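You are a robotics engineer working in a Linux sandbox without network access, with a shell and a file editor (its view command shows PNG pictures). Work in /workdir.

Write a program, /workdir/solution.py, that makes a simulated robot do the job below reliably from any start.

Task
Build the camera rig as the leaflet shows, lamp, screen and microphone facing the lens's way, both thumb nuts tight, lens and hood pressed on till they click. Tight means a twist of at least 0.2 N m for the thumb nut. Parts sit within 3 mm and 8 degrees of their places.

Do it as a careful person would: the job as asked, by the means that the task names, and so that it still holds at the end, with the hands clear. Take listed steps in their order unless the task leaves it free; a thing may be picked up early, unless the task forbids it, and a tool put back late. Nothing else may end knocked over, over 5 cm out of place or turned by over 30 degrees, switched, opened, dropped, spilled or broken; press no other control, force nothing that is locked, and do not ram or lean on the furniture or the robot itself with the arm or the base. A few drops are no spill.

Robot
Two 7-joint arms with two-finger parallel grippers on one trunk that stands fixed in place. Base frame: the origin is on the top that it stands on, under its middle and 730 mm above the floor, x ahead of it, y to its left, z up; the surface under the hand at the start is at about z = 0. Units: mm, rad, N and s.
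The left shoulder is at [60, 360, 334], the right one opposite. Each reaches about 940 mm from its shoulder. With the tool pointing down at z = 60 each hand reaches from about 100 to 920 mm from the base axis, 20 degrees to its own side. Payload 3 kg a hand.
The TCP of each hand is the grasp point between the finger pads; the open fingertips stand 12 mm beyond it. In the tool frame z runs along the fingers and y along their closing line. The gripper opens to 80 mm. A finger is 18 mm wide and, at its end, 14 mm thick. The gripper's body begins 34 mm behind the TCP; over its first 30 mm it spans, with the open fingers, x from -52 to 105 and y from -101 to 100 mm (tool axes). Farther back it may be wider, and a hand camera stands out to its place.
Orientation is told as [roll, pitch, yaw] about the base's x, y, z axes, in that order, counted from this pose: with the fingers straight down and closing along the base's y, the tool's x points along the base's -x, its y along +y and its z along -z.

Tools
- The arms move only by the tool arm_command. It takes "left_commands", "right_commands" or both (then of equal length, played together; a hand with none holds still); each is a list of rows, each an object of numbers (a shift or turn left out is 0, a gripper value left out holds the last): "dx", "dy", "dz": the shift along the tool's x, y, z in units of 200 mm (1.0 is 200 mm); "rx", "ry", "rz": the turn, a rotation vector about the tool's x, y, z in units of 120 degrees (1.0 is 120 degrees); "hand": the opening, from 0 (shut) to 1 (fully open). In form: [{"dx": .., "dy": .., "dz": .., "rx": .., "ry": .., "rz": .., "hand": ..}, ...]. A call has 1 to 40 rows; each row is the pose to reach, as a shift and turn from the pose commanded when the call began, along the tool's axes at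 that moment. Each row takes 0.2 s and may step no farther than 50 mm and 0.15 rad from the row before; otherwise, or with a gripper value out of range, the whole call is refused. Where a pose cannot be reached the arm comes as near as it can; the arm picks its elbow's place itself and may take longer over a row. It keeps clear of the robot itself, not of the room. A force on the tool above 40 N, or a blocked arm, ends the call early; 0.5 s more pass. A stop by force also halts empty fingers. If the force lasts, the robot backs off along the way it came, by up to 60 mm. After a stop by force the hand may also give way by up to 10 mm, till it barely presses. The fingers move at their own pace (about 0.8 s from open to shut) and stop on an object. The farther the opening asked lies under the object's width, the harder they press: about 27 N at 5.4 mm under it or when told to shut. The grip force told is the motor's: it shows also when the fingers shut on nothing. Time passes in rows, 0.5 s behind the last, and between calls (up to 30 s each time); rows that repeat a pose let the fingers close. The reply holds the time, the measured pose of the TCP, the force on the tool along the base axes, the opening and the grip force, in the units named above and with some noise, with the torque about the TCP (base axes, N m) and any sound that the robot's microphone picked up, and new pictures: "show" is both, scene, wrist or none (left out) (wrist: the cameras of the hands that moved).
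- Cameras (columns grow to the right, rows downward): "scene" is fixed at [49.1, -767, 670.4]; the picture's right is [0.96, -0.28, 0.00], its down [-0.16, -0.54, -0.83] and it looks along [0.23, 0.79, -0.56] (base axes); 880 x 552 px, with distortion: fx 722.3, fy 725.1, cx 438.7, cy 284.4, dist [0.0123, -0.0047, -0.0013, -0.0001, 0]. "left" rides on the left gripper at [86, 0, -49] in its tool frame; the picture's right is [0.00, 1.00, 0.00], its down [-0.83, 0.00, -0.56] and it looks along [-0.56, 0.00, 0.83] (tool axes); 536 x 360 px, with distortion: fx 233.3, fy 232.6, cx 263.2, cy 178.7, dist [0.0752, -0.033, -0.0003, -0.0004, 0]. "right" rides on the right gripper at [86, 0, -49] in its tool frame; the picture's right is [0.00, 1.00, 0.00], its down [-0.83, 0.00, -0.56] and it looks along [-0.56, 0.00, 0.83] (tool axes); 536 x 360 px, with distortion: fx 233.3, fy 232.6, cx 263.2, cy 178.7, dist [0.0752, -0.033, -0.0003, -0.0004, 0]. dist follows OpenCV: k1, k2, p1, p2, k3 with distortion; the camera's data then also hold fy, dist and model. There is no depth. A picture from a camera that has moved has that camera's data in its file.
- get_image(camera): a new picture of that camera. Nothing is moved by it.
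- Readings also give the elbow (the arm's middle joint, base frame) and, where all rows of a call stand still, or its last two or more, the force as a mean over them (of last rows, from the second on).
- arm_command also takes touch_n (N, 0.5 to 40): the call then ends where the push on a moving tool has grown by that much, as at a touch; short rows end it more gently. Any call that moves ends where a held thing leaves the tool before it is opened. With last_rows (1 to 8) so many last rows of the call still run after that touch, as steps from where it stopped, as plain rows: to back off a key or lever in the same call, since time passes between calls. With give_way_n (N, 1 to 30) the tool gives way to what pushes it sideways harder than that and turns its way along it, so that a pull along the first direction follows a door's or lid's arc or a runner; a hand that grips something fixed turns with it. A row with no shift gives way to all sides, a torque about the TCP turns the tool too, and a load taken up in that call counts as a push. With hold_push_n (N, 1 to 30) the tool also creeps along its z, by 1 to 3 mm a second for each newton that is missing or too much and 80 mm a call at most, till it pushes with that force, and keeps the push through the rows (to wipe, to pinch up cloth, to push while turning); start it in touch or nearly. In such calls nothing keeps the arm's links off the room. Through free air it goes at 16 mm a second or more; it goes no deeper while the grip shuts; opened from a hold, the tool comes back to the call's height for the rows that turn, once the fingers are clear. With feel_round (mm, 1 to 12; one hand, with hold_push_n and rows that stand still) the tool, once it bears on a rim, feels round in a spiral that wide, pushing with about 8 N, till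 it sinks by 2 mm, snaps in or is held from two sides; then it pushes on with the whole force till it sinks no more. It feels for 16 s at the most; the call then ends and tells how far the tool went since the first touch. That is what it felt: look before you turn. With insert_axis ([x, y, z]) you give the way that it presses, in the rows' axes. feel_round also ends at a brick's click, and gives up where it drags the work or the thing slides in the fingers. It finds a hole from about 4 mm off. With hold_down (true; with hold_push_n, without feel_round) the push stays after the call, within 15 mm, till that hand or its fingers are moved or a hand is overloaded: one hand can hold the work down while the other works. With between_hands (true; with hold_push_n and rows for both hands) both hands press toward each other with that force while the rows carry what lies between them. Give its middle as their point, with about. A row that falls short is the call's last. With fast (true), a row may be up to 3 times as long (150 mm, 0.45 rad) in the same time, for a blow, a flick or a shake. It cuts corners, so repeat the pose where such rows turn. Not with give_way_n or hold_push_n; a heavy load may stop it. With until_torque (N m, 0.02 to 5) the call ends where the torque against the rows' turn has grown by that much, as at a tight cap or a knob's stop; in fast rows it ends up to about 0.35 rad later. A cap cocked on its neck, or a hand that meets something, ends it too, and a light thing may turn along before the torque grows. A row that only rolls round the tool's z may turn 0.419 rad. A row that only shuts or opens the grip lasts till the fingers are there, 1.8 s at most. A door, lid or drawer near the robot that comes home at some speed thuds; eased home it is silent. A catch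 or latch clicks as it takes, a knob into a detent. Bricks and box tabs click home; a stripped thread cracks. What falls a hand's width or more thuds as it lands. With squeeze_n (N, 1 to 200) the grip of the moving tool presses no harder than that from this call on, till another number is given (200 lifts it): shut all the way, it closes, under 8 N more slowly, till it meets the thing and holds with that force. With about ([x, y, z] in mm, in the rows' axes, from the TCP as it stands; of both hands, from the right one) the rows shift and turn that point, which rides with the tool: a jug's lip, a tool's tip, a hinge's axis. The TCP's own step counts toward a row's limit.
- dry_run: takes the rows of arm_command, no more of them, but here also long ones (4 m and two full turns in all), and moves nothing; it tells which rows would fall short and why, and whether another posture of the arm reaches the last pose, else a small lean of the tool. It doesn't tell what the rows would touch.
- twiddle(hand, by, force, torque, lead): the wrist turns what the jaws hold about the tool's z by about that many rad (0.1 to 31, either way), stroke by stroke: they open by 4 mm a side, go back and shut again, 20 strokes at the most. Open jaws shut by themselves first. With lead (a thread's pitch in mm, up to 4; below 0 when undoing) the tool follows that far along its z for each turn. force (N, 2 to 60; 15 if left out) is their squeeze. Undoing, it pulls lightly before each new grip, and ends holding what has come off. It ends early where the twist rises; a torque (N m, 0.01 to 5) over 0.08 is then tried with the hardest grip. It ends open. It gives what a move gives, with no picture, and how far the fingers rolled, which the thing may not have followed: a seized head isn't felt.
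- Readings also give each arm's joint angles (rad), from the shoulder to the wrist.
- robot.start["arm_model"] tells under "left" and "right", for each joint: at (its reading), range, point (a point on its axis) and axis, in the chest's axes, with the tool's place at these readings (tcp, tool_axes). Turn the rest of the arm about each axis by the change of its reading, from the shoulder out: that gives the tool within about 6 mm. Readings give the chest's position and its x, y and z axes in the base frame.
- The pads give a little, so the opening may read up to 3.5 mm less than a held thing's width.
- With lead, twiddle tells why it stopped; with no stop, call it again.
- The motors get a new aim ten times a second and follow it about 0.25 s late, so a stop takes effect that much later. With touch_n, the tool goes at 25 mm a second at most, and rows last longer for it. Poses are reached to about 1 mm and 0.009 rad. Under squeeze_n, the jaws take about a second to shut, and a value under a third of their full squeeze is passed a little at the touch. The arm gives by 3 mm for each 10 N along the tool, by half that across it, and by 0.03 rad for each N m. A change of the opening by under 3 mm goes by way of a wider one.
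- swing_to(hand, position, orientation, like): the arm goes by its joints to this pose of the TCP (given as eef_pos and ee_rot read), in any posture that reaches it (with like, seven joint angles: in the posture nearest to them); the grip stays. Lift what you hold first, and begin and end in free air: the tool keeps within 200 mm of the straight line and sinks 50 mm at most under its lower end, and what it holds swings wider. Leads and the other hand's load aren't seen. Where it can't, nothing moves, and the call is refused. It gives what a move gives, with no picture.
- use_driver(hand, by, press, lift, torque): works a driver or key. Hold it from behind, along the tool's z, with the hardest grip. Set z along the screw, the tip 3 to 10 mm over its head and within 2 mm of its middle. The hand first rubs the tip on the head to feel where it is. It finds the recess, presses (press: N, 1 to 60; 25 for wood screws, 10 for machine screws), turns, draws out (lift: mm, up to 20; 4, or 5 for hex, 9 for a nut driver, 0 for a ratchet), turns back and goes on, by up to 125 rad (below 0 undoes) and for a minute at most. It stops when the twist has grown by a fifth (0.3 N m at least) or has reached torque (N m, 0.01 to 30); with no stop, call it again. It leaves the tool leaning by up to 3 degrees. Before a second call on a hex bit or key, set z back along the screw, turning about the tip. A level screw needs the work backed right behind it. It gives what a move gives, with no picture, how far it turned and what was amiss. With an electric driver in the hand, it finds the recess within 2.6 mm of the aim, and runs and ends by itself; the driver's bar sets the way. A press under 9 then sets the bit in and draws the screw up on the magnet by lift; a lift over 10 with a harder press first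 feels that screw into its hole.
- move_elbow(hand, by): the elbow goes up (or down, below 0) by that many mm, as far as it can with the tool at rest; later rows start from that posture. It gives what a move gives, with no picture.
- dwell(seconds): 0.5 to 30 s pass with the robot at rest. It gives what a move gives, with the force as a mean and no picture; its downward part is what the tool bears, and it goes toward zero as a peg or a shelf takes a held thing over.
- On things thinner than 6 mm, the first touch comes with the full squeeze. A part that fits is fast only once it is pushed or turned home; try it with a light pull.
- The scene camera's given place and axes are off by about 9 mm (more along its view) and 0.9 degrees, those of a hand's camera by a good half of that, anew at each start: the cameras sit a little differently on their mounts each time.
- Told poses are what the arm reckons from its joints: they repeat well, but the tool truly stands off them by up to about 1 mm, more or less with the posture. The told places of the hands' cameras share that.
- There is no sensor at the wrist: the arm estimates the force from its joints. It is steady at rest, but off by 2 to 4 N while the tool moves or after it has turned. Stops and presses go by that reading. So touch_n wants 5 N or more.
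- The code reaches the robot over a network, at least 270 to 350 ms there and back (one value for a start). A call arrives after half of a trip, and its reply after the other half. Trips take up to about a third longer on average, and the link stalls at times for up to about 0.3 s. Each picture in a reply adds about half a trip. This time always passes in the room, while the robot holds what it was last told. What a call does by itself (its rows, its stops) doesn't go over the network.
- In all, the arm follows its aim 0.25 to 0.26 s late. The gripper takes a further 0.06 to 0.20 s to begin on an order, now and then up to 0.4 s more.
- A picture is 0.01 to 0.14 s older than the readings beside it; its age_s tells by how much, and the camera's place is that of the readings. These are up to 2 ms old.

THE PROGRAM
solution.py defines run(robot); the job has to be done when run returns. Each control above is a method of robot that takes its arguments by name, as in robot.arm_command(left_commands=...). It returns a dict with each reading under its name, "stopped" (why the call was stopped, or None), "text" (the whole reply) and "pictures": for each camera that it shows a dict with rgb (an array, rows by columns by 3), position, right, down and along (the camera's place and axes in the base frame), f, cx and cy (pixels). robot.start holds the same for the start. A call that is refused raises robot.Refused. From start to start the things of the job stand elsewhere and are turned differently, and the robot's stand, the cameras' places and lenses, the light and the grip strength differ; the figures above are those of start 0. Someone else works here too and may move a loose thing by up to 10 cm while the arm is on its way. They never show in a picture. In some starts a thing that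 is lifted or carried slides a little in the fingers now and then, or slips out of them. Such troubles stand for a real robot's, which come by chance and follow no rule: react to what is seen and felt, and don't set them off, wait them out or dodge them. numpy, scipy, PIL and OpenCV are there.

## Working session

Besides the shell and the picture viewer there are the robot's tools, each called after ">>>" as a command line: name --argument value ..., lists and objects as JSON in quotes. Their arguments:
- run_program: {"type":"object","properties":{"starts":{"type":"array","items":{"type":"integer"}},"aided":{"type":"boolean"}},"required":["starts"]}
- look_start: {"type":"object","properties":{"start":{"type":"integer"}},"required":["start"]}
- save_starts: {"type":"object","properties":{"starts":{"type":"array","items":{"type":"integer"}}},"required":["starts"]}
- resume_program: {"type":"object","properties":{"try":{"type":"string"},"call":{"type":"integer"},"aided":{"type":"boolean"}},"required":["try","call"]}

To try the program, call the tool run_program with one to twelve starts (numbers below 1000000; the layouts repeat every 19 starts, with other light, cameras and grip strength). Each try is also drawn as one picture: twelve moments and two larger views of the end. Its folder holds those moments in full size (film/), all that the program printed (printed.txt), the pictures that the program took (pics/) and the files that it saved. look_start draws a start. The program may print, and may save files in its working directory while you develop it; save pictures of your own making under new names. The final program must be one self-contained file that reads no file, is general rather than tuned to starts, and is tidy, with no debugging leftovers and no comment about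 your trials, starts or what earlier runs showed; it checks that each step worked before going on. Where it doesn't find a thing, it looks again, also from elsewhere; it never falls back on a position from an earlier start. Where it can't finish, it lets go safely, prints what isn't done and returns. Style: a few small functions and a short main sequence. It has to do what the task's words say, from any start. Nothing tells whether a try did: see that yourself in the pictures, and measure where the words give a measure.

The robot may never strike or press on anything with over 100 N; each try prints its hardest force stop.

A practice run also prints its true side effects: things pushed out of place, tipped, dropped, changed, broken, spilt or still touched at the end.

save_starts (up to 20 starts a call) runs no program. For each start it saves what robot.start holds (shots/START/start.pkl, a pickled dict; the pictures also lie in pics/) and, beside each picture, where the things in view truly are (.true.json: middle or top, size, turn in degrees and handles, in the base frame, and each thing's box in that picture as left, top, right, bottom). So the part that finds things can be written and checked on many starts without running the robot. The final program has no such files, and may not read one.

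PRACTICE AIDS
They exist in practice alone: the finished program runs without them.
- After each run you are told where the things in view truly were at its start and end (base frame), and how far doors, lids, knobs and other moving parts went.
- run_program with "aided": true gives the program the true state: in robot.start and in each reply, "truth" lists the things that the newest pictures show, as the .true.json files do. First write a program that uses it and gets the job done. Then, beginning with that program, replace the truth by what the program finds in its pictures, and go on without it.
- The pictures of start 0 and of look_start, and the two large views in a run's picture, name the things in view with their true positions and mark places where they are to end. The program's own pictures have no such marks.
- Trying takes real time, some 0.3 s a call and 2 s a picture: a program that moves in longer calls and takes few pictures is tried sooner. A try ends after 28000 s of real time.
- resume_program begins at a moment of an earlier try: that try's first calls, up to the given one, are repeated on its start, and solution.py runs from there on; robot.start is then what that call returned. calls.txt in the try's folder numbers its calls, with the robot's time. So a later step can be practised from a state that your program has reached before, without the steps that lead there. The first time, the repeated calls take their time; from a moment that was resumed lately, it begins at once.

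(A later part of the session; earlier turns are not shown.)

```bash
cd /workdir; wc -l dev/[a-m]_*.py; cat solution.py; cat dev/build.py; cat dev/harness.py; cat dev/stub.py; cat /tmp/ed.py
```

```text
    89 dev/a_geometry.py
   133 dev/b_shapes.py
   105 dev/c_arm.py
   215 dev/d_motion.py
   303 dev/e_vision.py
    92 dev/f_parts.py
    75 dev/g_survey.py
   168 dev/h_find.py
   183 dev/i_bench.py
   283 dev/j_plan.py
   353 dev/k_hands.py
   226 dev/l_steps.py
   101 dev/m_main.py
  2326 total
import sys; sys.path.insert(0,'/workdir/dev')
from harness import *
import m_main, topple
PLANS={556.1:['memory card','battery','side grip','thumb nut'],598.5:['filter','microphone','lamp'],669.6:['monitor','windscreen','shock mount','hood'],546.9:['lens','power bank','release plate','camera']}
def run(robot):
    x=robot.start['left_eef_pos'][0]
    for k,v in PLANS.items():
        if abs(k-x)<.25: return topple.trial(robot,lambda r:v)
    m_main.run(robot)
"""joins the dev modules into one file: build.py OUT"""
import glob,re,sys
out=[]
for f in sorted(glob.glob('/workdir/dev/[a-m]_*.py')):
    out.append('\n'.join(l for l in open(f).read().split('\n') if not l.endswith('# dev') and not re.match(r'from [a-m]_\w+ import \*',l)).strip('\n'))
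head='''"""Builds the camera rig as its leaflet shows.

The hand cameras survey the table and known shapes are fitted to the pictures. Each part is then picked up, gauged in the
fingers, lined up on its host, pushed or screwed home by feel, and looked at again. Units are mm and degrees.
"""
'''
open(sys.argv[1],'w').write(head+'\n\n\n'.join(out)+'\n')
"""dev only: logging robot proxy, checkpoints"""
import sys; sys.path.insert(0,'/workdir/dev')
import os
os.environ.setdefault('OMP_NUM_THREADS','1'); os.environ.setdefault('OPENBLAS_NUM_THREADS','1')
import pickle,time,resource,numpy as np,cv2
cv2.setNumThreads(1)
np.set_printoptions(precision=2,suppress=True,linewidth=200)
class Proxy:
    def __init__(s,robot,n=0): s._r=robot; s.n=n; s.start=robot.start; s.Refused=robot.Refused; s.clock=0; s.log=LOG[0]=open('calls.log','a',buffering=1)
    def __getstate__(s): return dict(n=s.n)
    def __setstate__(s,d): s.__dict__.update(d)
    def __getattr__(s,k):
        if k.startswith('_'): raise AttributeError(k)
        f=getattr(s._r,k)
        def call(**a):
            s.n+=1
            short={q:(len(v) if q.endswith('commands') else np.round(v,2).tolist() if isinstance(v,(list,float)) else v) for q,v in a.items() if q not in('like','orientation')}
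            try: r=f(**a)
            except Exception as e:
                s.log.write(f'{s.n} {k} {short} REFUSED {e}\n'); raise
            side=a.get('hand') or ('left' if 'left_commands' in a else 'right')
            if 'clock' in r:
                s.clock=r['clock']
                extra={q:v for q,v in r.items() if not q.startswith(('left','right','chest')) and q not in('clock','text','pictures','truth','stopped')}
                s.log.write(f"{s.n} t{r['clock']:.0f} {k} {short} -> {np.array(r[side+'_eef_pos'])} F{np.array(r[side+'_force'])} M{np.array(r[side+'_wrist_torque'])} o{r[side+'_opening']} g{r[side+'_gripper_force']} {r['stopped'] or ''} {extra or ''}\n")
                open('texts.log','a').write(f"--- {s.n}\n{r['text']}\n")
            else: s.log.write(f'{s.n} {k} {short}\n')
            return r
        return call
def save(bench,tag=''):
    for a in bench.arms: a.reply={k:v for k,v in a.reply.items() if k!='pictures'}
    pickle.dump(bench,open(f'ck_{bench.robot.n:04d}{tag}.pkl','wb'))
def load(path,robot=None):
    bench=pickle.load(open(path,'rb'))
    if not hasattr(bench,'stands'):
        import i_bench; bench.stands=np.zeros((0,3))
        if bench.named('leaflet'): i_bench.note_walls(bench); bench.clutter=bench.clutter[bench.clutter[:,0]<-bench.bounds[1,3]-140]
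    if not hasattr(bench,'lost'): bench.lost=[]
    if robot is not None:
        bench.robot=Proxy(robot,bench.robot.n)
        for a in bench.arms: a.robot=bench.robot
    return bench
def mem(): return resource.getrusage(resource.RUSAGE_SELF).ru_maxrss//1024

LOG=[None]
def log(*a):
    if LOG[0] is not None: LOG[0].write('      # '+' '.join(f'{x:.2f}' if isinstance(x,float) else str(x) for x in a)+'\n')
def snapshot(bench,arm,picture,hidden):
    os.makedirs('views',exist_ok=True); T=bench.things
    things=[(t.name,len(t.shape.solids),t.local,None if t.parent is None else T.index(t.parent) if t.parent in T else t.parent.side) for t in T]
    pickle.dump(dict(side=arm.side,pic={k:v for k,v in picture.items() if k!='rgb'},png=cv2.imencode('.png',picture['rgb'])[1],pose=arm.pose,opening=arm.opening,hidden=hidden,
        mount=arm.mount.local,things=things,poses={a.side:a.pose for a in bench.arms}),open(f'views/{bench.robot.n:04d}.pkl','wb'))

RESUME=[None]
def begin(bench,to_do,G):
    robot=bench.robot
    if robot.start['clock']>0:
        path=min(RESUME,key=lambda p:abs(max(a.reply['clock'] for a in load(p).arms)-robot.start['clock']))
        bench=load(path,robot)
        for t in bench.things:
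            if t.name in G['SHAPES']: t.shape=G['IN_HOLDER'][t.name] if t.name in G['IN_HOLDER'] and len(t.shape.solids)==2 else G['SHAPES'][t.name]
        G['explore']=lambda b:None
        if hasattr(bench,'done'): G['rescue_parts']=lambda b:None
        return bench,to_do[getattr(bench,'done',0):]
    bench.robot=Proxy(robot)
    for a in bench.arms: a.robot=bench.robot
    return bench,to_do
import sys; sys.path.insert(0,'/workdir/dev')
from harness import *
from m_main import *
def sub(f,a,b,n=1):
    f='/workdir/dev/'+f; s=open(f).read(); assert s.count(a)>=1,(f,a); open(f,'w').write(s.replace(a,b) if n==0 else s.replace(a,b,n))
def cut(f,a,b,new):
    "replace from the start of a up to (not including) b"
    f='/workdir/dev/'+f; s=open(f).read(); i=s.index(a); j=s.index(b,i+1) if b else len(s); open(f,'w').write(s[:i]+new+s[j:])
```

```bash
cd /workdir; cat dev/m_main.py dev/l_steps.py
```

```text
from l_steps import *
# ---------------------------------------------------------------- the job


def find_lost(bench, thing, views, area):
    """The likeliest pose in an area of a thing with all that rides on it, and how well that is borne out. A bare part may lie any way up."""
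    group = [other for other in bench.things if thing in other.lineage()]
    shape = Shape(*[solid.placed(inv(thing.pose) @ other.pose) for other in group for solid in other.shape.solids])
    others, is_bare = [other for other in bench.standing() if other not in group], thing in loose_parts(bench)
    votes = Votes(views, others, *area)
    finds = [find(thing.name, shape, rest, votes, views, others) for rest in (rests(thing.name) if is_bare else [shift(z=-shape.points[:, 2].min())])]
    for holder in bench.named('holder') * (is_bare and thing.name in HOLDERS):
        slotted = Thing(thing.name, shape, holder.pose)
        finds.append((settle(slotted, views, others), slotted))
    log('finds', *[f'{b:.2f}@{t.centre[:2].round()}' for b, t in finds if t])  # dev
    return max(((belief - 0.04 * (found.pose[2, 2] < 0.98), found.pose) for belief, found in finds if found), key=lambda f: f[0], default=(0, None))


def look_again(bench, thing):
    """Finds a thing that is no longer where it was: first round that place, then all over the table."""
    place, radius = thing.centre * [1, 1, 0], thing.shape.radius
    for stray in (None, 0, 70):
        views = look_round(bench, place, 240 + radius) if stray is None else take_survey(bench, stray)
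        belief, pose = find_lost(bench, thing, views, (place[:2] - 170 - radius, place[:2] + 170 + radius) if stray is None else table_area(bench))
        log('look again', thing.name, belief, pose is not None and pose[:3, 3], pose is not None and pose[2, :3])  # dev
        if belief > 0.7:
            thing.local = pose
            return
    raise Stuck(f'the {thing.name} is nowhere to be seen')


def recover(bench, trouble):
    """Gets the hands out of where they are, and finds what was lost."""
    if isinstance(trouble, Lost) and trouble.thing not in bench.lost:
        bench.lost.append(trouble.thing)
    for arm in bench.arms:
        if arm.held and arm.is_empty():
            bench.lost += [arm.held] * (arm.held not in bench.lost)
            arm.held.parent, arm.held.local = None, shift(*arm.held.centre[:2])
            arm.held, arm.load = None, arm.load[:0]
        arm.back_out()
    while bench.lost:
        look_again(bench, bench.lost[0])
        bench.lost.pop(0)


def persist(bench, task, *arguments):
    """Does a task, starting it afresh after any trouble."""
    trouble = None
    for _ in range(10):
        try:
            if trouble:
                recover(bench, trouble)
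            return task(bench, *arguments)
        except Stuck:
            raise
        except (Trouble, bench.robot.Refused) as new:
            trouble = new
            print(f'{trouble}; trying again')
            log('!!!!!', trouble)  # dev
    raise Stuck(str(trouble))


def carry_out(bench, step):
    for arm in bench.arms:
        if arm.held and arm.held.name == step.name and places_for(bench, arm.held, step, [arm.hold]):
            return put_on(bench, arm, step)
        if arm.held:
            put_away(bench, arm)
    stand_up(bench)
    part, stop = arrange(bench, step)
    pick(bench, part, stop)
    put_on(bench, stop.arm, step)


def withdraw(bench, arm):
    """Stands down what the hand holds and takes the arm to its side."""
    arm.back_out()
    if arm.held:
        put_away(bench, arm)
    bench.park(arm)


def run(robot):
    bench, to_do = Bench(robot), list(STEPS)
    bench, to_do = begin(bench, to_do, globals())  # dev
    try:
        persist(bench, explore)
        persist(bench, rescue_parts)
        while to_do:
            bench.done = len(STEPS) - len(to_do); save(bench, f'_{bench.done}')  # dev
            persist(bench, carry_out, to_do[0])
            to_do.pop(0)
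    except Stuck as trouble:
        print(f'Stopped, because {trouble}. Not fitted: {", ".join(step.name for step in to_do)}.')
    for arm in sorted(bench.arms, key=lambda arm: not arm.held):
        try:
            persist(bench, withdraw, arm)
        except Stuck as trouble:
            print(f'The {arm.side} arm stays where it is, because {trouble}.')
    save(bench, '_end')  # dev
from k_hands import *
# ---------------------------------------------------------------- making room for a step


def clear_way(bench, part, step=None, depth=0):
    """Moves one thing that keeps the part from being picked up or put on, or else the part itself."""
    others, options = loose_parts(bench, part), holds(part)
    square = picks_of(bench, part, options, others)
    ends = [note_blockers(square or awkward_picks(bench, part, others), others)]
    if step and square:
        ends.append(note_blockers(places_for(bench, part, step, options, others), others))
        if not ends[1]:
            return tow_rig(bench, part)
    if depth > 2 or (not ends[0] and np.linalg.norm(part.centre - bench.named('baseplate')[0].centre) > 220):
        raise Stuck(f'no hand gets at the {part.name}')
    if not ends[0]:
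        return tow_rig(bench, part, lambda pose: is_free(imagined(bench, pose, part), part))
    stops = len(ends) > 1 and best_pair(*ends) or [cheapest(end) for end in ends]
    blockers = [thing for stop in stops for thing in stop.blockers]
    if not square and not blockers:
        log('##### askew', part.name)  # dev
        pick(bench, part, stops[0])
        return put_away(bench, stops[0].arm)
    nearest = min(others, key=lambda thing: min(np.linalg.norm(thing.centre - stop.pose[:3, 3]) for stop in stops))
    set_aside(bench, min(blockers, key=lambda thing: -thing.centre[2], default=nearest), depth=depth + 1)


def move_to(bench, part, targets, depth=0):
    """Carries a part to the first of the targets (sets of poses on the table) that it can be carried to; a hemmed-in one to any free spot."""
    start = part.centre
    for _ in range(6):
        picks = picks_of(bench, part, holds(part))
        if picks:
            break
        clear_way(bench, part, depth=depth)
        if np.linalg.norm(part.centre - start) > 30:
            return
    else:
        raise Stuck(f'no hand gets at the {part.name}')
    options = list({stop.hold: None for stop in sorted(picks, key=lambda stop: stop.cost)})[:12]
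    for poses in targets:
        pair = best_pair(picks, stops_at(bench, part, poses, options, 14, 24))
        if pair:
            pick(bench, part, pair[0])
            return put_down(bench, pair[0].arm, [pair[1].part_pose[None]])
    raise Stuck(f'there is no room for the {part.name}')


def set_aside(bench, part, places=(), depth=0):
    """Moves a part to a free spot; with places, turned so that it can be carried from there to one of them."""
    def targets():
        options = list({stop.hold: None for stop in sorted(places, key=lambda stop: stop.cost)})[:6]
        for poses in free_spots(bench, part, rest_of(part)):
            onward = places and best_pair(stops_at(bench, part, poses, options, 14, 24), places)
            if onward or not places:
                yield onward[0].part_pose @ symmetries(part.name) if onward else poses

    log('##### set aside', part.name, len(places))  # dev
    move_to(bench, part, targets(), depth)


def turn_over(bench, part):
    """Brings a fallen part a quarter turn nearer to standing, or else to where that can be done."""
    rest = next_rest(part)
    options = fallen_holds(part.name, rest_of(part), rest)
    places = stops_at(bench, part, np.vstack(list(free_spots(bench, part, rest, 5))), options, 14, 24)
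    pair = best_pair(picks_of(bench, part, options), places)
    log('##### turn over', part.name, rest_of(part), rest, len(options), len(places), bool(pair))  # dev
    if pair is None:
        return set_aside(bench, part, places)
    pick(bench, part, pair[0])
    put_down(bench, pair[0].arm, [pair[1].part_pose[None]])


def stand_up(bench):
    """Stands all parts upright that have fallen over."""
    for _ in range(10):
        fallen = [part for part in loose_parts(bench) if has_fallen(part.name, part.pose)]
        if not fallen:
            return
        turn_over(bench, fallen[0])
    raise Stuck(f'the {fallen[0].name} does not get upright')


def arrange(bench, step):
    """Moves things till a part for the step can be carried to its seat in one go. Returns that part and where to pick it."""
    for _ in range(8):
        parts = [part for part in bench.named(step.name) if part.parent is None]
        options = holds(parts[0])
        places = {part: places_for(bench, part, step, options) for part in parts}
        picks = {part: picks_of(bench, part, options) for part in parts}
        pairs = {part: best_pair(picks[part], places[part]) for part in parts}
        part = min(parts, key=lambda part: sum(stop.cost for stop in pairs[part]) if pairs[part] else 1e3 - bool(picks[part]))
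        if pairs[part]:
            return part, pairs[part][0]
        if picks[part] and places[part] and not in_holder(part):
            set_aside(bench, part, places[part])
        else:
            clear_way(bench, part, step)
    raise Stuck(f'the way of the {step.name} stays blocked')


def imagined(bench, base_pose, but=None):
    """A copy of the bench to think with, the rig at another pose; one thing may be shared."""
    trial, twins = copy.copy(bench), {thing: thing if thing is but else copy.copy(thing) for thing in bench.things}
    trial.things = list(twins.values())
    for twin in trial.things:
        twin.parent = twins.get(twin.parent, twin.parent)
    trial.named('baseplate')[0].local = base_pose
    return trial


def built_in_thought(trial, steps):
    """Gives each step with the loose parts for it; then one of them counts as fitted."""
    for step in steps:
        parts = [part for part in trial.named(step.name) if part.parent is None]
        yield step, parts
        parts[0].parent, parts[0].local, parts[0].shape = trial.named(step.host)[0], step.seat, SHAPES[step.name]


def has_room(trial):
    """Whether the next step, and those after it that need most room, can be done once the loose parts are out of the way."""
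    steps = STEPS[len(trial.rig()) - 1:]
    return all(any(places_for(trial, parts[0], step, holds(parts[0])[k::5], loose_parts(trial)) for k in range(5))
               for step, parts in built_in_thought(trial, steps) if step is steps[0] or step.name in TIGHT_SPOTS)


def is_free(trial, part):
    """Whether a hand gets at a part once the other loose ones are out of the way."""
    return picks_of(trial, part, holds(part), loose_parts(trial)) or awkward_picks(trial, part, loose_parts(trial))


def rescue_parts(bench):
    """Sets aside the parts that no hand could get at once the rig has grown beside them."""
    base = bench.named('baseplate')[0]
    trial, shut_in = imagined(bench, base.pose), {}
    for _, parts in built_in_thought(trial, STEPS):
        for part in parts:
            if part.name not in HOLDERS and np.linalg.norm(part.centre - base.centre) < 220 and not picks_of(trial, part, holds(part), loose_parts(trial)):
                shut_in[bench.things[trial.things.index(part)]] = True
    log('##### shut in', [part.name for part in shut_in])  # dev
    for part in shut_in:
        with contextlib.suppress(Stuck):
            set_aside(bench, part)


# ---------------------------------------------------------------- towing the rig, which is too heavy to carry

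POST = np.array([55, 38, 0])


def trail(pose, bearing, length):
    """Poses of the baseplate as its post is drawn along a bearing and its far corner drags behind."""
    post, yaw, poses = apply(pose, POST), heading(pose), []
    for _ in range(0, length + 1, 5):
        poses.append(shift(*post[:2]) @ turn(Z, yaw) @ shift(*-POST))
        post = post + 5 * turn(Z, bearing)[:3, 0]
        yaw += np.degrees(5 / 160 * np.sin(np.radians(bearing - yaw) - np.arctan2(POST[1], POST[0])))
    return np.array(poses)


def tow_routes(bench):
    """Trails that keep the rig off the furniture and the robot, with the loose parts in their way; the easiest first."""
    base, loose, routes = bench.named('baseplate')[0], loose_parts(bench), []
    fixed = bench.obstacles(bench.arms[0], loose + bench.rig())
    body = np.vstack([carried(cover(thing.shape)[::3], inv(base.pose) @ thing.pose) for thing in bench.rig()] + [balls(span(-100, 100, 7), (-60, 60), 8, 1)])
    body, front = body[body[:, 2] > 7], balls(span(-40, 40, 20), span(-170, -70, 20), (50, 110), 5)
    for aside, length in itertools.product(span(-120, 120, 15), (40, 70, 100, 130, 160, 190)):
        poses = trail(base.pose, heading(base.pose) + 35 + aside, length)
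        rooms, swept = fixed.hand_room(poses[::2], body), cKDTree(apply(poses[::2], body[:, :3]).reshape(-1, 3))
        from_trunk = min(swept.query(arm.chain.points[0] * [1, 1, 0])[0] for arm in bench.arms)
        if (rooms > np.minimum(rooms[0] - 2, 6)).all() and from_trunk > 125:
            blockers = [part for part in loose if swept.query(part.points()[::5], distance_upper_bound=14)[0].min() < 14]
            effort = len(blockers) + length / 100 + (aside / 85) ** 2 + max(0, 190 - from_trunk) / 25
            routes.append((effort - fixed.hand_room(poses[-1:], front)[0] / 8, poses, blockers))
    return [route[1:] for route in sorted(routes, key=lambda route: route[0])]


def tow_stop(bench, poses):
    """The best stop at the post from which the arm can follow the whole trail."""
    base = bench.named('baseplate')[0]
    for stop in sorted(stops_at(bench, base, poses[:1], holds(base, TILTS[3:-3]), 14, 0, lifted=False), key=lambda stop: stop.cost):
        arm, obstacles = stop.arm, bench.obstacles(stop.arm, bench.rig(), parked=True)
        q, ok = arm.chain.solve(poses @ stop.hold.pose, np.tile(stop.postures[0], (len(poses), 1)))
        if ok.all() and arm.chain.slack(q).min() > 0.15 and obstacles.arm_room(arm.chain, q, hand_balls(stop.opening)).min() > 0:
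            return stop


def tow(bench, stop, poses):
    """Draws the rig along by its post, pulling up so that the table bears less of it."""
    arm, base = stop.arm, bench.named('baseplate')[0]
    log('===== tow', arm.side, poses[0, :2, 3], heading(poses[0]), poses[-1, :2, 3], heading(poses[-1]))  # dev
    arm.set_opening(stop.opening)
    enter(bench, stop, False)
    arm.reach(arm.way_back[0])
    gauge_rig(bench, [bench.look(arm)])
    way = base.pose @ inv(poses[0]) @ poses @ stop.hold.pose
    arm.reach(moved(way[0], 0.6 * stop.empty[0]), way[0], step=5, touch_n=9)
    arm.set_opening(0)
    arm.move(*moved(way, 6 * Z), step=5)
    arm.move(moved(arm.aim, (way[0, 2, 3] - arm.aim[2, 3]) * Z))
    end = arm.pose @ inv(stop.hold.pose)
    base.local = shift(*end[:2, 3]) @ turn(Z, heading(end))
    arm.set_opening(stop.opening + 10)
    leave(arm, stop.empty @ (way[0, :3, :3] @ arm.aim[:3, :3].T))
    gauge_rig(bench, [bench.look(arm)] + look_round(bench, base.centre, 220), 12)


def tow_rig(bench, part, frees=None):
    """Clears a route and tows the rig to where it has room for the coming steps, or at least where it frees a part."""
    roomy = lambda pose: has_room(imagined(bench, pose))
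    tests = [lambda pose: roomy(pose) and frees(pose), frees] if frees else [roomy]
    for suits, (poses, blockers) in itertools.product(tests, tow_routes(bench)):
        stop = tow_stop(bench, poses)
        if stop and suits(poses[-1]):
            log('##### tow route', [blocker.name for blocker in blockers])  # dev
            bench.kept_free = poses
            try:
                for blocker in blockers:
                    set_aside(bench, blocker)
            except Stuck:
                continue
            finally:
                bench.kept_free = poses[:0]
            return tow(bench, stop, poses)
    raise Stuck(f'the rig leaves no room for the {part.name}')
```

```bash
cd /workdir; cat dev/k_hands.py
```

```text
from j_plan import *
# ---------------------------------------------------------------- the leaflet's steps


class Step:
    """A part, what it goes on, its pose there, and how far it slides on along its own -z."""

    def __init__(self, name, host, seat, depth):
        self.name, self.host, self.seat, self.depth = name, host, seat, depth

    def goal(self, bench):
        return bench.named(self.host)[0].pose @ self.seat


STEPS = [
    Step('release plate', 'baseplate', shift(0, -25, 14), 8),
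    Step('power bank', 'baseplate', shift(-45, 36, 14), 12),
    Step('camera', 'release plate', shift(z=12), 9),
    Step('memory card', 'camera', shift(40, 0, 44.3), 20),
    Step('battery', 'camera', shift(-40, 0, 34.3), 30),
    Step('side grip', 'baseplate', shift(-76, -25, 14), 105),
    Step('side grip', 'baseplate', shift(76, -25, 14), 105),
    Step('bridge bar', 'baseplate', shift(0, -25, 105), 14),
    Step('thumb nut', 'baseplate', shift(-76, -25, 113), 6),
    Step('thumb nut', 'baseplate', shift(76, -25, 113), 6),
    Step('lens', 'camera', shift(0, -23, 33.2) @ FORWARD, 7),
    Step('hood', 'lens', shift(z=44), 8),
    Step('shock mount', 'bridge bar', shift(34, 0, 8), 12),
    Step('lamp', 'bridge bar', shift(-24, 0, 8), 12),
    Step('microphone', 'shock mount', shift(0, 1.4, 22), 12),
    Step('filter', 'lamp', shift(0, -13.2, 8), 32),
    Step('windscreen', 'microphone', shift(0, -13, 25.5) @ FORWARD, 30),
    Step('monitor', 'baseplate', shift(55, 38, 125), 12),
]
TIGHT_SPOTS = ('bridge bar', 'thumb nut', 'lens', 'hood', 'windscreen', 'monitor')
CLICKING = ('lens', 'hood')
HARD_TO_SEE = ('memory card', 'filter', 'microphone')
ON_STUDS = ('shock mount', 'lamp', 'microphone', 'monitor')
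PITCH = 1.25
FREE_RUN = 30  # rad that a nut turns freely, well short of its seat

# ---------------------------------------------------------------- picking up and putting on


class Lost(Trouble):
    """A thing is not where it was thought to be."""

    def __init__(self, thing):
        super().__init__(f'the {thing.name} is not where it was')
        self.thing = thing


def enter(bench, stop, laden):
    """Brings the hand to the outer end of its way in to a stop. The stop is shunned till the visit has worked."""
    arm = stop.arm
    bench.park(bench.other(arm))
    arm.shunned.append(stop.pose)
    if not arm.travel(stop.postures[1 + laden], bench.obstacles(arm)):
        raise Trouble(f'the {arm.side} arm finds no clear way')
    arm.way_back = [moved(stop.pose, offset) for offset in (stop.laden if laden else stop.empty)]


def leave(arm, way):
    arm.shunned.pop()
    arm.way_back = [moved(arm.aim, offset) for offset in way]
    arm.back_out()


def check_grip(arm):
    if arm.is_empty():
        raise Lost(arm.held)


def confirm(bench, part, view):
    """Fits a standing part to a close view; if it fits badly, tries farther off."""
    start, tried = part.local, []
    for spread, reach in ((2.5, 16), (10, 50), (10, 50)):
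        part.local = start
        hunt(on_table(part), [part], [view], bench.things, on_table(part, (1, 1, 0, 0, 0, 1.5)).spread * spread, reach)
        tried.append((settle(part, [view], bench.things, (4, 2, 2), 400, (0,)) - 0.1 * bool(tried), part.local))
        if tried[0][0] > 0.75:
            break
    belief, part.local = max(tried, key=lambda t: t[0])
    log('close-up', part.name, [round(t[0].item(), 2) for t in tried], gap(start, part.local)[[0, 1, 5]])  # dev
    if belief < 0.55:
        part.local = start
        raise Lost(part)


def check_neighbours(bench, view):
    """Makes sure that the loose parts near the hand stand where they did."""
    for part in bench.things:
        if part.name in SHAPES and part not in bench.rig() and part.parent is None and np.linalg.norm(part.centre - view.tool[:3, 3]) < 220:
            start = part.local
            support, part.local = fit([on_table(part, (3, 3, 0, 0, 0, 2))], [view], bench.things, (4, 2), 120, unseen=1)[0], start
            if support < 0.25:
                log('neighbour', part.name, support)  # dev
                raise Lost(part)


def pick(bench, part, stop):
    arm, before = stop.arm, part.pose
    log('===== pick', part.name, arm.side, f'w{stop.hold.width} tilt {np.degrees(np.arcsin(stop.hold.pose[2, 0])):.0f} cost {stop.cost:.1f}')  # dev
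    arm.set_opening(stop.opening)
    enter(bench, stop, False)
    arm.reach(arm.way_back[0])
    view = bench.look(arm)
    confirm(bench, part, view)
    check_neighbours(bench, view)
    if np.abs(gap(before, part.pose)).max() > 6:
        arm.shunned.pop()
        raise Trouble(f'the {part.name} has moved')
    pose = part.pose @ inv(before) @ stop.pose
    arm.reach(moved(pose, 0.6 * stop.empty[0]), pose, step=5, touch_n=9)
    if part.points()[:, 2].max() < THIN:
        arm.move(moved(pose, -4 * Z), step=1, touch_n=5)
    arm.set_opening(0)
    log('opening', arm.opening, stop.hold.width)  # dev
    hold = Hold(inv(part.pose) @ pose, arm.opening) if stop.askew and arm.opening > stop.hold.width + 1.5 else stop.hold
    if not -4.5 < arm.opening - hold.width < 2.5 or arm.opening < 0.3 * hold.width:
        arm.set_opening(stop.opening)
        raise Lost(part)
    if in_holder(part):
        bench.things.append(Thing('holder', Shape(HOLDERS[part.name]), part.pose))
    part.shape = SHAPES[part.name]
    take_hold(arm, part, hold, nudge(gap(arm.pose, pose) * [1, 0, 1, 0, 1, 0]) @ inv(hold.pose))
    leave(arm, stop.laden)
    check_grip(arm)


def take_hold(arm, part, hold, grip):
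    part.parent, part.local = arm, grip
    arm.held, arm.hold, arm.grip, arm.load = part, hold, grip, carried(cover(part.shape), inv(hold.pose))


def in_hand(arm, share=1.0):
    """How the held part may differ from its grip, as far as the pads let it; the microphone can roll between them."""
    rolls = 3 * share * (arm.held.name == 'microphone')
    return Leeway(arm.held, (share, 0.15, 0.8 * share, 0.4 + rolls, share, 0.4 + rolls / 3), inv(arm.grip), arm.grip)


def across(views):
    """How the pictures after the first, which the other arm took, may be off."""
    return [Leeway(view, (1, 1, 1, 0.15, 0.15, 0.15), anchor=np.eye(4)) for view in views[1:]]


def likeliest_grip(bench, arm, views):
    """Tries the held part where it was gripped and slid from there. Returns how well the best is borne out, and how far that is off."""
    part, start, tried = arm.held, arm.grip, []
    for spread, reach, doubt in ((0, 0, 0), (2, 18, 0.06), (6, 40, 0.12), (12, 60, 0.12)):
        part.local = arm.grip = start
        if spread:
            hunt(in_hand(arm), [part], views, bench.things, spread * np.array([1, 0, 1, part.name == 'microphone', 1.4, 0]), reach)
            arm.grip = part.local
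        belief = fit([in_hand(arm), *across(views)], views, bench.things, (4, 2))[0] + 0.6 * colour_match(part, views, bench.things)
        tried.append((belief - doubt if spread else max(belief, 0.4), part.local))
        if spread and max(t[0] for t in tried) > 0.85:
            break
    arm.grip, (belief, part.local) = start, max(tried, key=lambda t: t[0])
    log('grip', len(views), [round(float(t[0]), 2) for t in tried], gap(inv(start), inv(part.local))[[0, 2, 4]])  # dev
    return belief, np.abs(gap(inv(start), inv(part.local))).max()


def gauge_grip(bench, arm, wary=False):
    """Finds how the part sits in the fingers, in doubt with the other hand's camera as well. Returns the pictures."""
    part, views = arm.held, [bench.look(arm)]
    belief, off = likeliest_grip(bench, arm, views)
    if wary or belief < 0.62 or off > 2:
        views += look_across(bench, arm)
        likeliest_grip(bench, arm, views)
    arm.grip = part.local
    if np.abs(gap(inv(part.local), arm.hold.pose)).max() > 3.5:
        take_hold(arm, part, Hold(inv(part.local), arm.hold.width), part.local)
        raise Trouble(f'the {part.name} has slid in the fingers')
    return views


def play_of(part):
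    """How a fitted part may sit on its host."""
    yaw = 0 if part.name in ROUND else 2 if part.name in ON_STUDS else 0.6
    return Leeway(part, (0.25, 0.25, 0.1, 0.15, 0.15, yaw), anchor=part.seat)


def gauge_rig(bench, views, spread=3, extra=()):
    """Fits the rig, which may be about spread mm off, to close views, together with the extra leeways."""
    base, *fitted = sorted(bench.rig(), key=lambda thing: len(thing.lineage()))
    start = shift(*base.pose[:2, 3]) @ turn(Z, heading(base.pose))
    stand = Leeway(base, (3 + spread, 3 + spread, 0.6, 0.1, 0.1, 1 + spread / 3), anchor=start)
    if spread:
        hunt(stand, bench.rig(), views, bench.things, (spread, spread, 0.5, 0, 0, spread / 3), 20 + 2 * spread)
    mounts = [Leeway(mount, (0.8, 0.8, 0.8, 0.15, 0.15, 0.15), anchor=mount.seat) for mount in {view.mount for view in views}]
    support = fit([stand, *map(play_of, fitted), *extra, *mounts], views, bench.things, (4, 2, 2))
    log('rig', support.round(2), 'base', stand.strayed().round(1), 'mount', mounts[0].strayed().round(1), *[e.strayed().round(1) for e in extra])  # dev
    if support[:1 + len(fitted)].max() < 0.5:
        for mount in mounts:
            mount.item.local = mount.anchor
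        raise Lost(base)


def line_up(bench, arm, host, hover, wary):
    """Brings the held part from the end of its way in to a pose on its host, as the hand cameras see both."""
    part, views = arm.held, gauge_grip(bench, arm, wary)
    gauge_rig(bench, views, 3, [in_hand(arm), *across(views)])
    check_neighbours(bench, views[0])
    arm.grip = part.local
    grip = in_hand(arm, 0.25 if views[1:] else 0.8)
    if np.abs(gap(arm.aim, arm.way_back[0])).max() > 1:
        arm.reach(arm.way_back[0])
    for _ in range(3):
        arm.ease_to(host.pose @ hover @ inv(part.local))
        gauge_rig(bench, [bench.look(arm)], 0, [grip])
        off = gap(host.pose @ hover, part.pose)
        log('off', off.round(1))  # dev
        if np.abs(off).max() < 1.5:
            break
    arm.ease_to(host.pose @ hover @ inv(part.local))


def insert(arm, step, goal, may_feel):
    """Slides the held part home; if it bears on the rim, the hand may feel for the opening. True if it is home."""
    axis, replies = goal[:3, 2], []

    def to_go():
        return gap(goal, arm.held.pose)[2]

    def push(till, stride, force):
        replies.append(arm.move(moved(arm.aim, -axis * (to_go() - till)), step=stride, touch_n=force))
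        log('push', f'{till:.0f}', gap(goal, arm.held.pose).round(1), 'TOUCH' * bool(replies[-1]['stopped']), replies[-1].get('heard') or '')  # dev

    push(step.depth - 5, 1, 6)
    if to_go() > step.depth - 3 and may_feel:
        replies.append(arm.follow([arm.aim] * 2, hold_push_n=10, feel_round=3, insert_axis=(-axis @ arm.aim[:3, :3]).tolist()))
        log('felt', gap(goal, arm.held.pose).round(1), replies[-1]['stopped'], replies[-1].get('heard') or '')  # dev
    if to_go() > step.depth - 2.7 or np.abs(gap(goal, arm.held.pose)[3:]).max() > 4:
        return False
    if to_go() > 6:
        push(3, 3, 8)
    push(-9, 1, 18 if step.name in CLICKING else 12)
    clicked = any('snap' in str(reply.get('heard')) for reply in replies)
    return clicked or (-5.5 < to_go() < min(step.depth / 2 - 0.5, 4.5) and step.name not in CLICKING)


def wrench(arm, torque):
    """One stroke with the hardest grip; True if it meets that torque. It starts open, so that the wrist's friction is not taken for the nut's."""
    arm.roll(np.clip(-1.4 - arm.q[6], -3, 0), 0.4)
    arm.roll(0.2, 0.2)
    arm.set_opening(0)
    check_grip(arm)
    stopped = arm.roll(2.4, 0.2, until_torque=torque)['stopped']
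    arm.set_opening(arm.hold.width + 12)
    return bool(stopped)


def screw_on(arm, step, goal):
    """Sets the held nut on its rod, runs it down and tightens it. True if it is tight; if not, it is held again."""
    arm.move(moved(arm.aim, -12 * Z), step=1, touch_n=6)
    start, turned, met = arm.aim[:3, 3], 0, 0
    log('on rod', gap(goal, arm.held.pose).round(1))  # dev
    for _ in range(4):
        if turned < FREE_RUN:
            turned += arm.twiddle(by=min(16, FREE_RUN + 3 - turned), lead=PITCH, torque=0.3)['fingers rolled']
            arm.reach(frame(start - (1 + turned * PITCH / (2 * np.pi)) * Z, arm.aim[:3, :3]))
    for _ in range(16 * (turned >= FREE_RUN)):
        met = met + 1 if wrench(arm, 0.25) else 0
        if met == 2:
            wrench(arm, 0.4)
            log('tight after', _)  # dev
            return True
    for _ in range(2 * (turned < FREE_RUN)):
        arm.twiddle(by=-turned / 2 - 3, lead=-PITCH)
    arm.set_opening(0)
    return False


def let_go(arm, stop):
    arm.held, arm.load = None, arm.load[:0]
    arm.set_opening(max(stop.opening, arm.opening))
    leave(arm, stop.empty)


def put_on(bench, arm, step):
    """Takes the held part to the rig and fits it."""
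    part, host = arm.held, bench.named(step.host)[0]
    stop = cheapest(places_for(bench, part, step, [arm.hold]))
    if stop is None:
        raise Trouble(f'the {part.name} cannot be put on as it is held')
    seat = inv(host.pose) @ stop.part_pose
    enter(bench, stop, True)
    for attempt in range(4):
        check_grip(arm)
        line_up(bench, arm, host, seat @ shift(z=step.depth + 4), attempt or part.name in HARD_TO_SEE)
        save(bench, '_hover')  # dev
        goal, off_centre = host.pose @ seat, np.hypot(*arm.hold.pose[:2, 3]) > 13
        if screw_on(arm, step, goal) if part.name == 'thumb nut' else insert(arm, step, goal, attempt or not off_centre):
            break
        check_grip(arm)
        if not arm.gets_to(frame(arm.way_back[0][:3, 3], arm.aim[:3, :3]), step=3, touch_n=12):
            print(f'The {part.name} holds fast, but was not felt to be home.')
            break
    else:
        raise Trouble(f'the {part.name} does not go on')
    part.parent, part.local, part.seat = host, step.seat, step.seat
    let_go(arm, stop)
    check_seated(bench, part, step, [bench.look(arm)])


def seating(bench, part, step, views):
    """Tries a fitted part at several heights over its seat. Returns how well the best is borne out, and how far it is off the seat."""
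    part.local, tried, spins = step.seat, [], part.name not in ROUND
    gauge_rig(bench, views)
    for share in (0, 0.5, 1):
        part.local = step.seat @ shift(z=share * step.depth)
        loose = Leeway(part, (1, 1, 0.7, 0.5, 0.5, 3 * spins))
        hunt(loose, [part], views, bench.things, (1, 1, 1, 0, 0, 2 * spins))
        tried.append((fit([loose], views, bench.things, (3, 2))[0] + 0.3 * colour_match(part, views, bench.things) - 0.08 * bool(share), part.local))
    belief, part.local = max(tried, key=lambda t: t[0])
    log('seated', part.name, *[f'{t[0]:.2f}' for t in tried], gap(step.seat, part.local).round(1))  # dev
    return belief, gap(step.seat, part.local)


def check_seated(bench, part, step, views):
    """Makes sure that a part sits in its place; if not, it counts as loose again."""
    for _ in range(2):
        belief, off = seating(bench, part, step, views)
        if (belief > 0.42 and np.linalg.norm(off[:3]) < 2.7) or part.name in ('thumb nut', *CLICKING):
            part.local = step.seat @ turn(Z, np.clip(off[5], -5, 5))
            return gauge_rig(bench, views, 0)
        views = views[:1] + look_round(bench, part.centre, 170)
    part.parent, part.local = None, part.pose
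    raise Trouble(f'the {part.name} is not home') if belief > 0.42 else Lost(part)


def put_down(bench, arm, targets):
    """Stands the held part on the table, at the first of the targets (sets of poses) where it can."""
    part = arm.held
    stop = next(filter(None, (cheapest(stops_at(bench, part, poses, [arm.hold], 14, 24)) for poses in targets)), None)
    if stop is None:
        raise Stuck(f'there is no room to put the {part.name} down')
    enter(bench, stop, True)
    check_grip(arm)
    gauge_grip(bench, arm)
    pose = stop.part_pose @ inv(part.local)
    arm.reach(arm.way_back[0])
    arm.reach(moved(pose, 6 * Z), step=5, touch_n=9)
    arm.move(moved(pose, -5 * Z), step=1, touch_n=6)
    log('put down', gap(stop.part_pose, part.pose).round(1))  # dev
    part.parent, part.local = None, stop.part_pose
    let_go(arm, stop)
    confirm(bench, part, bench.look(arm))


def put_away(bench, arm):
    put_down(bench, arm, (poses for rest in range(len(rests(arm.held.name))) for poses in free_spots(bench, arm.held, rest)))
```

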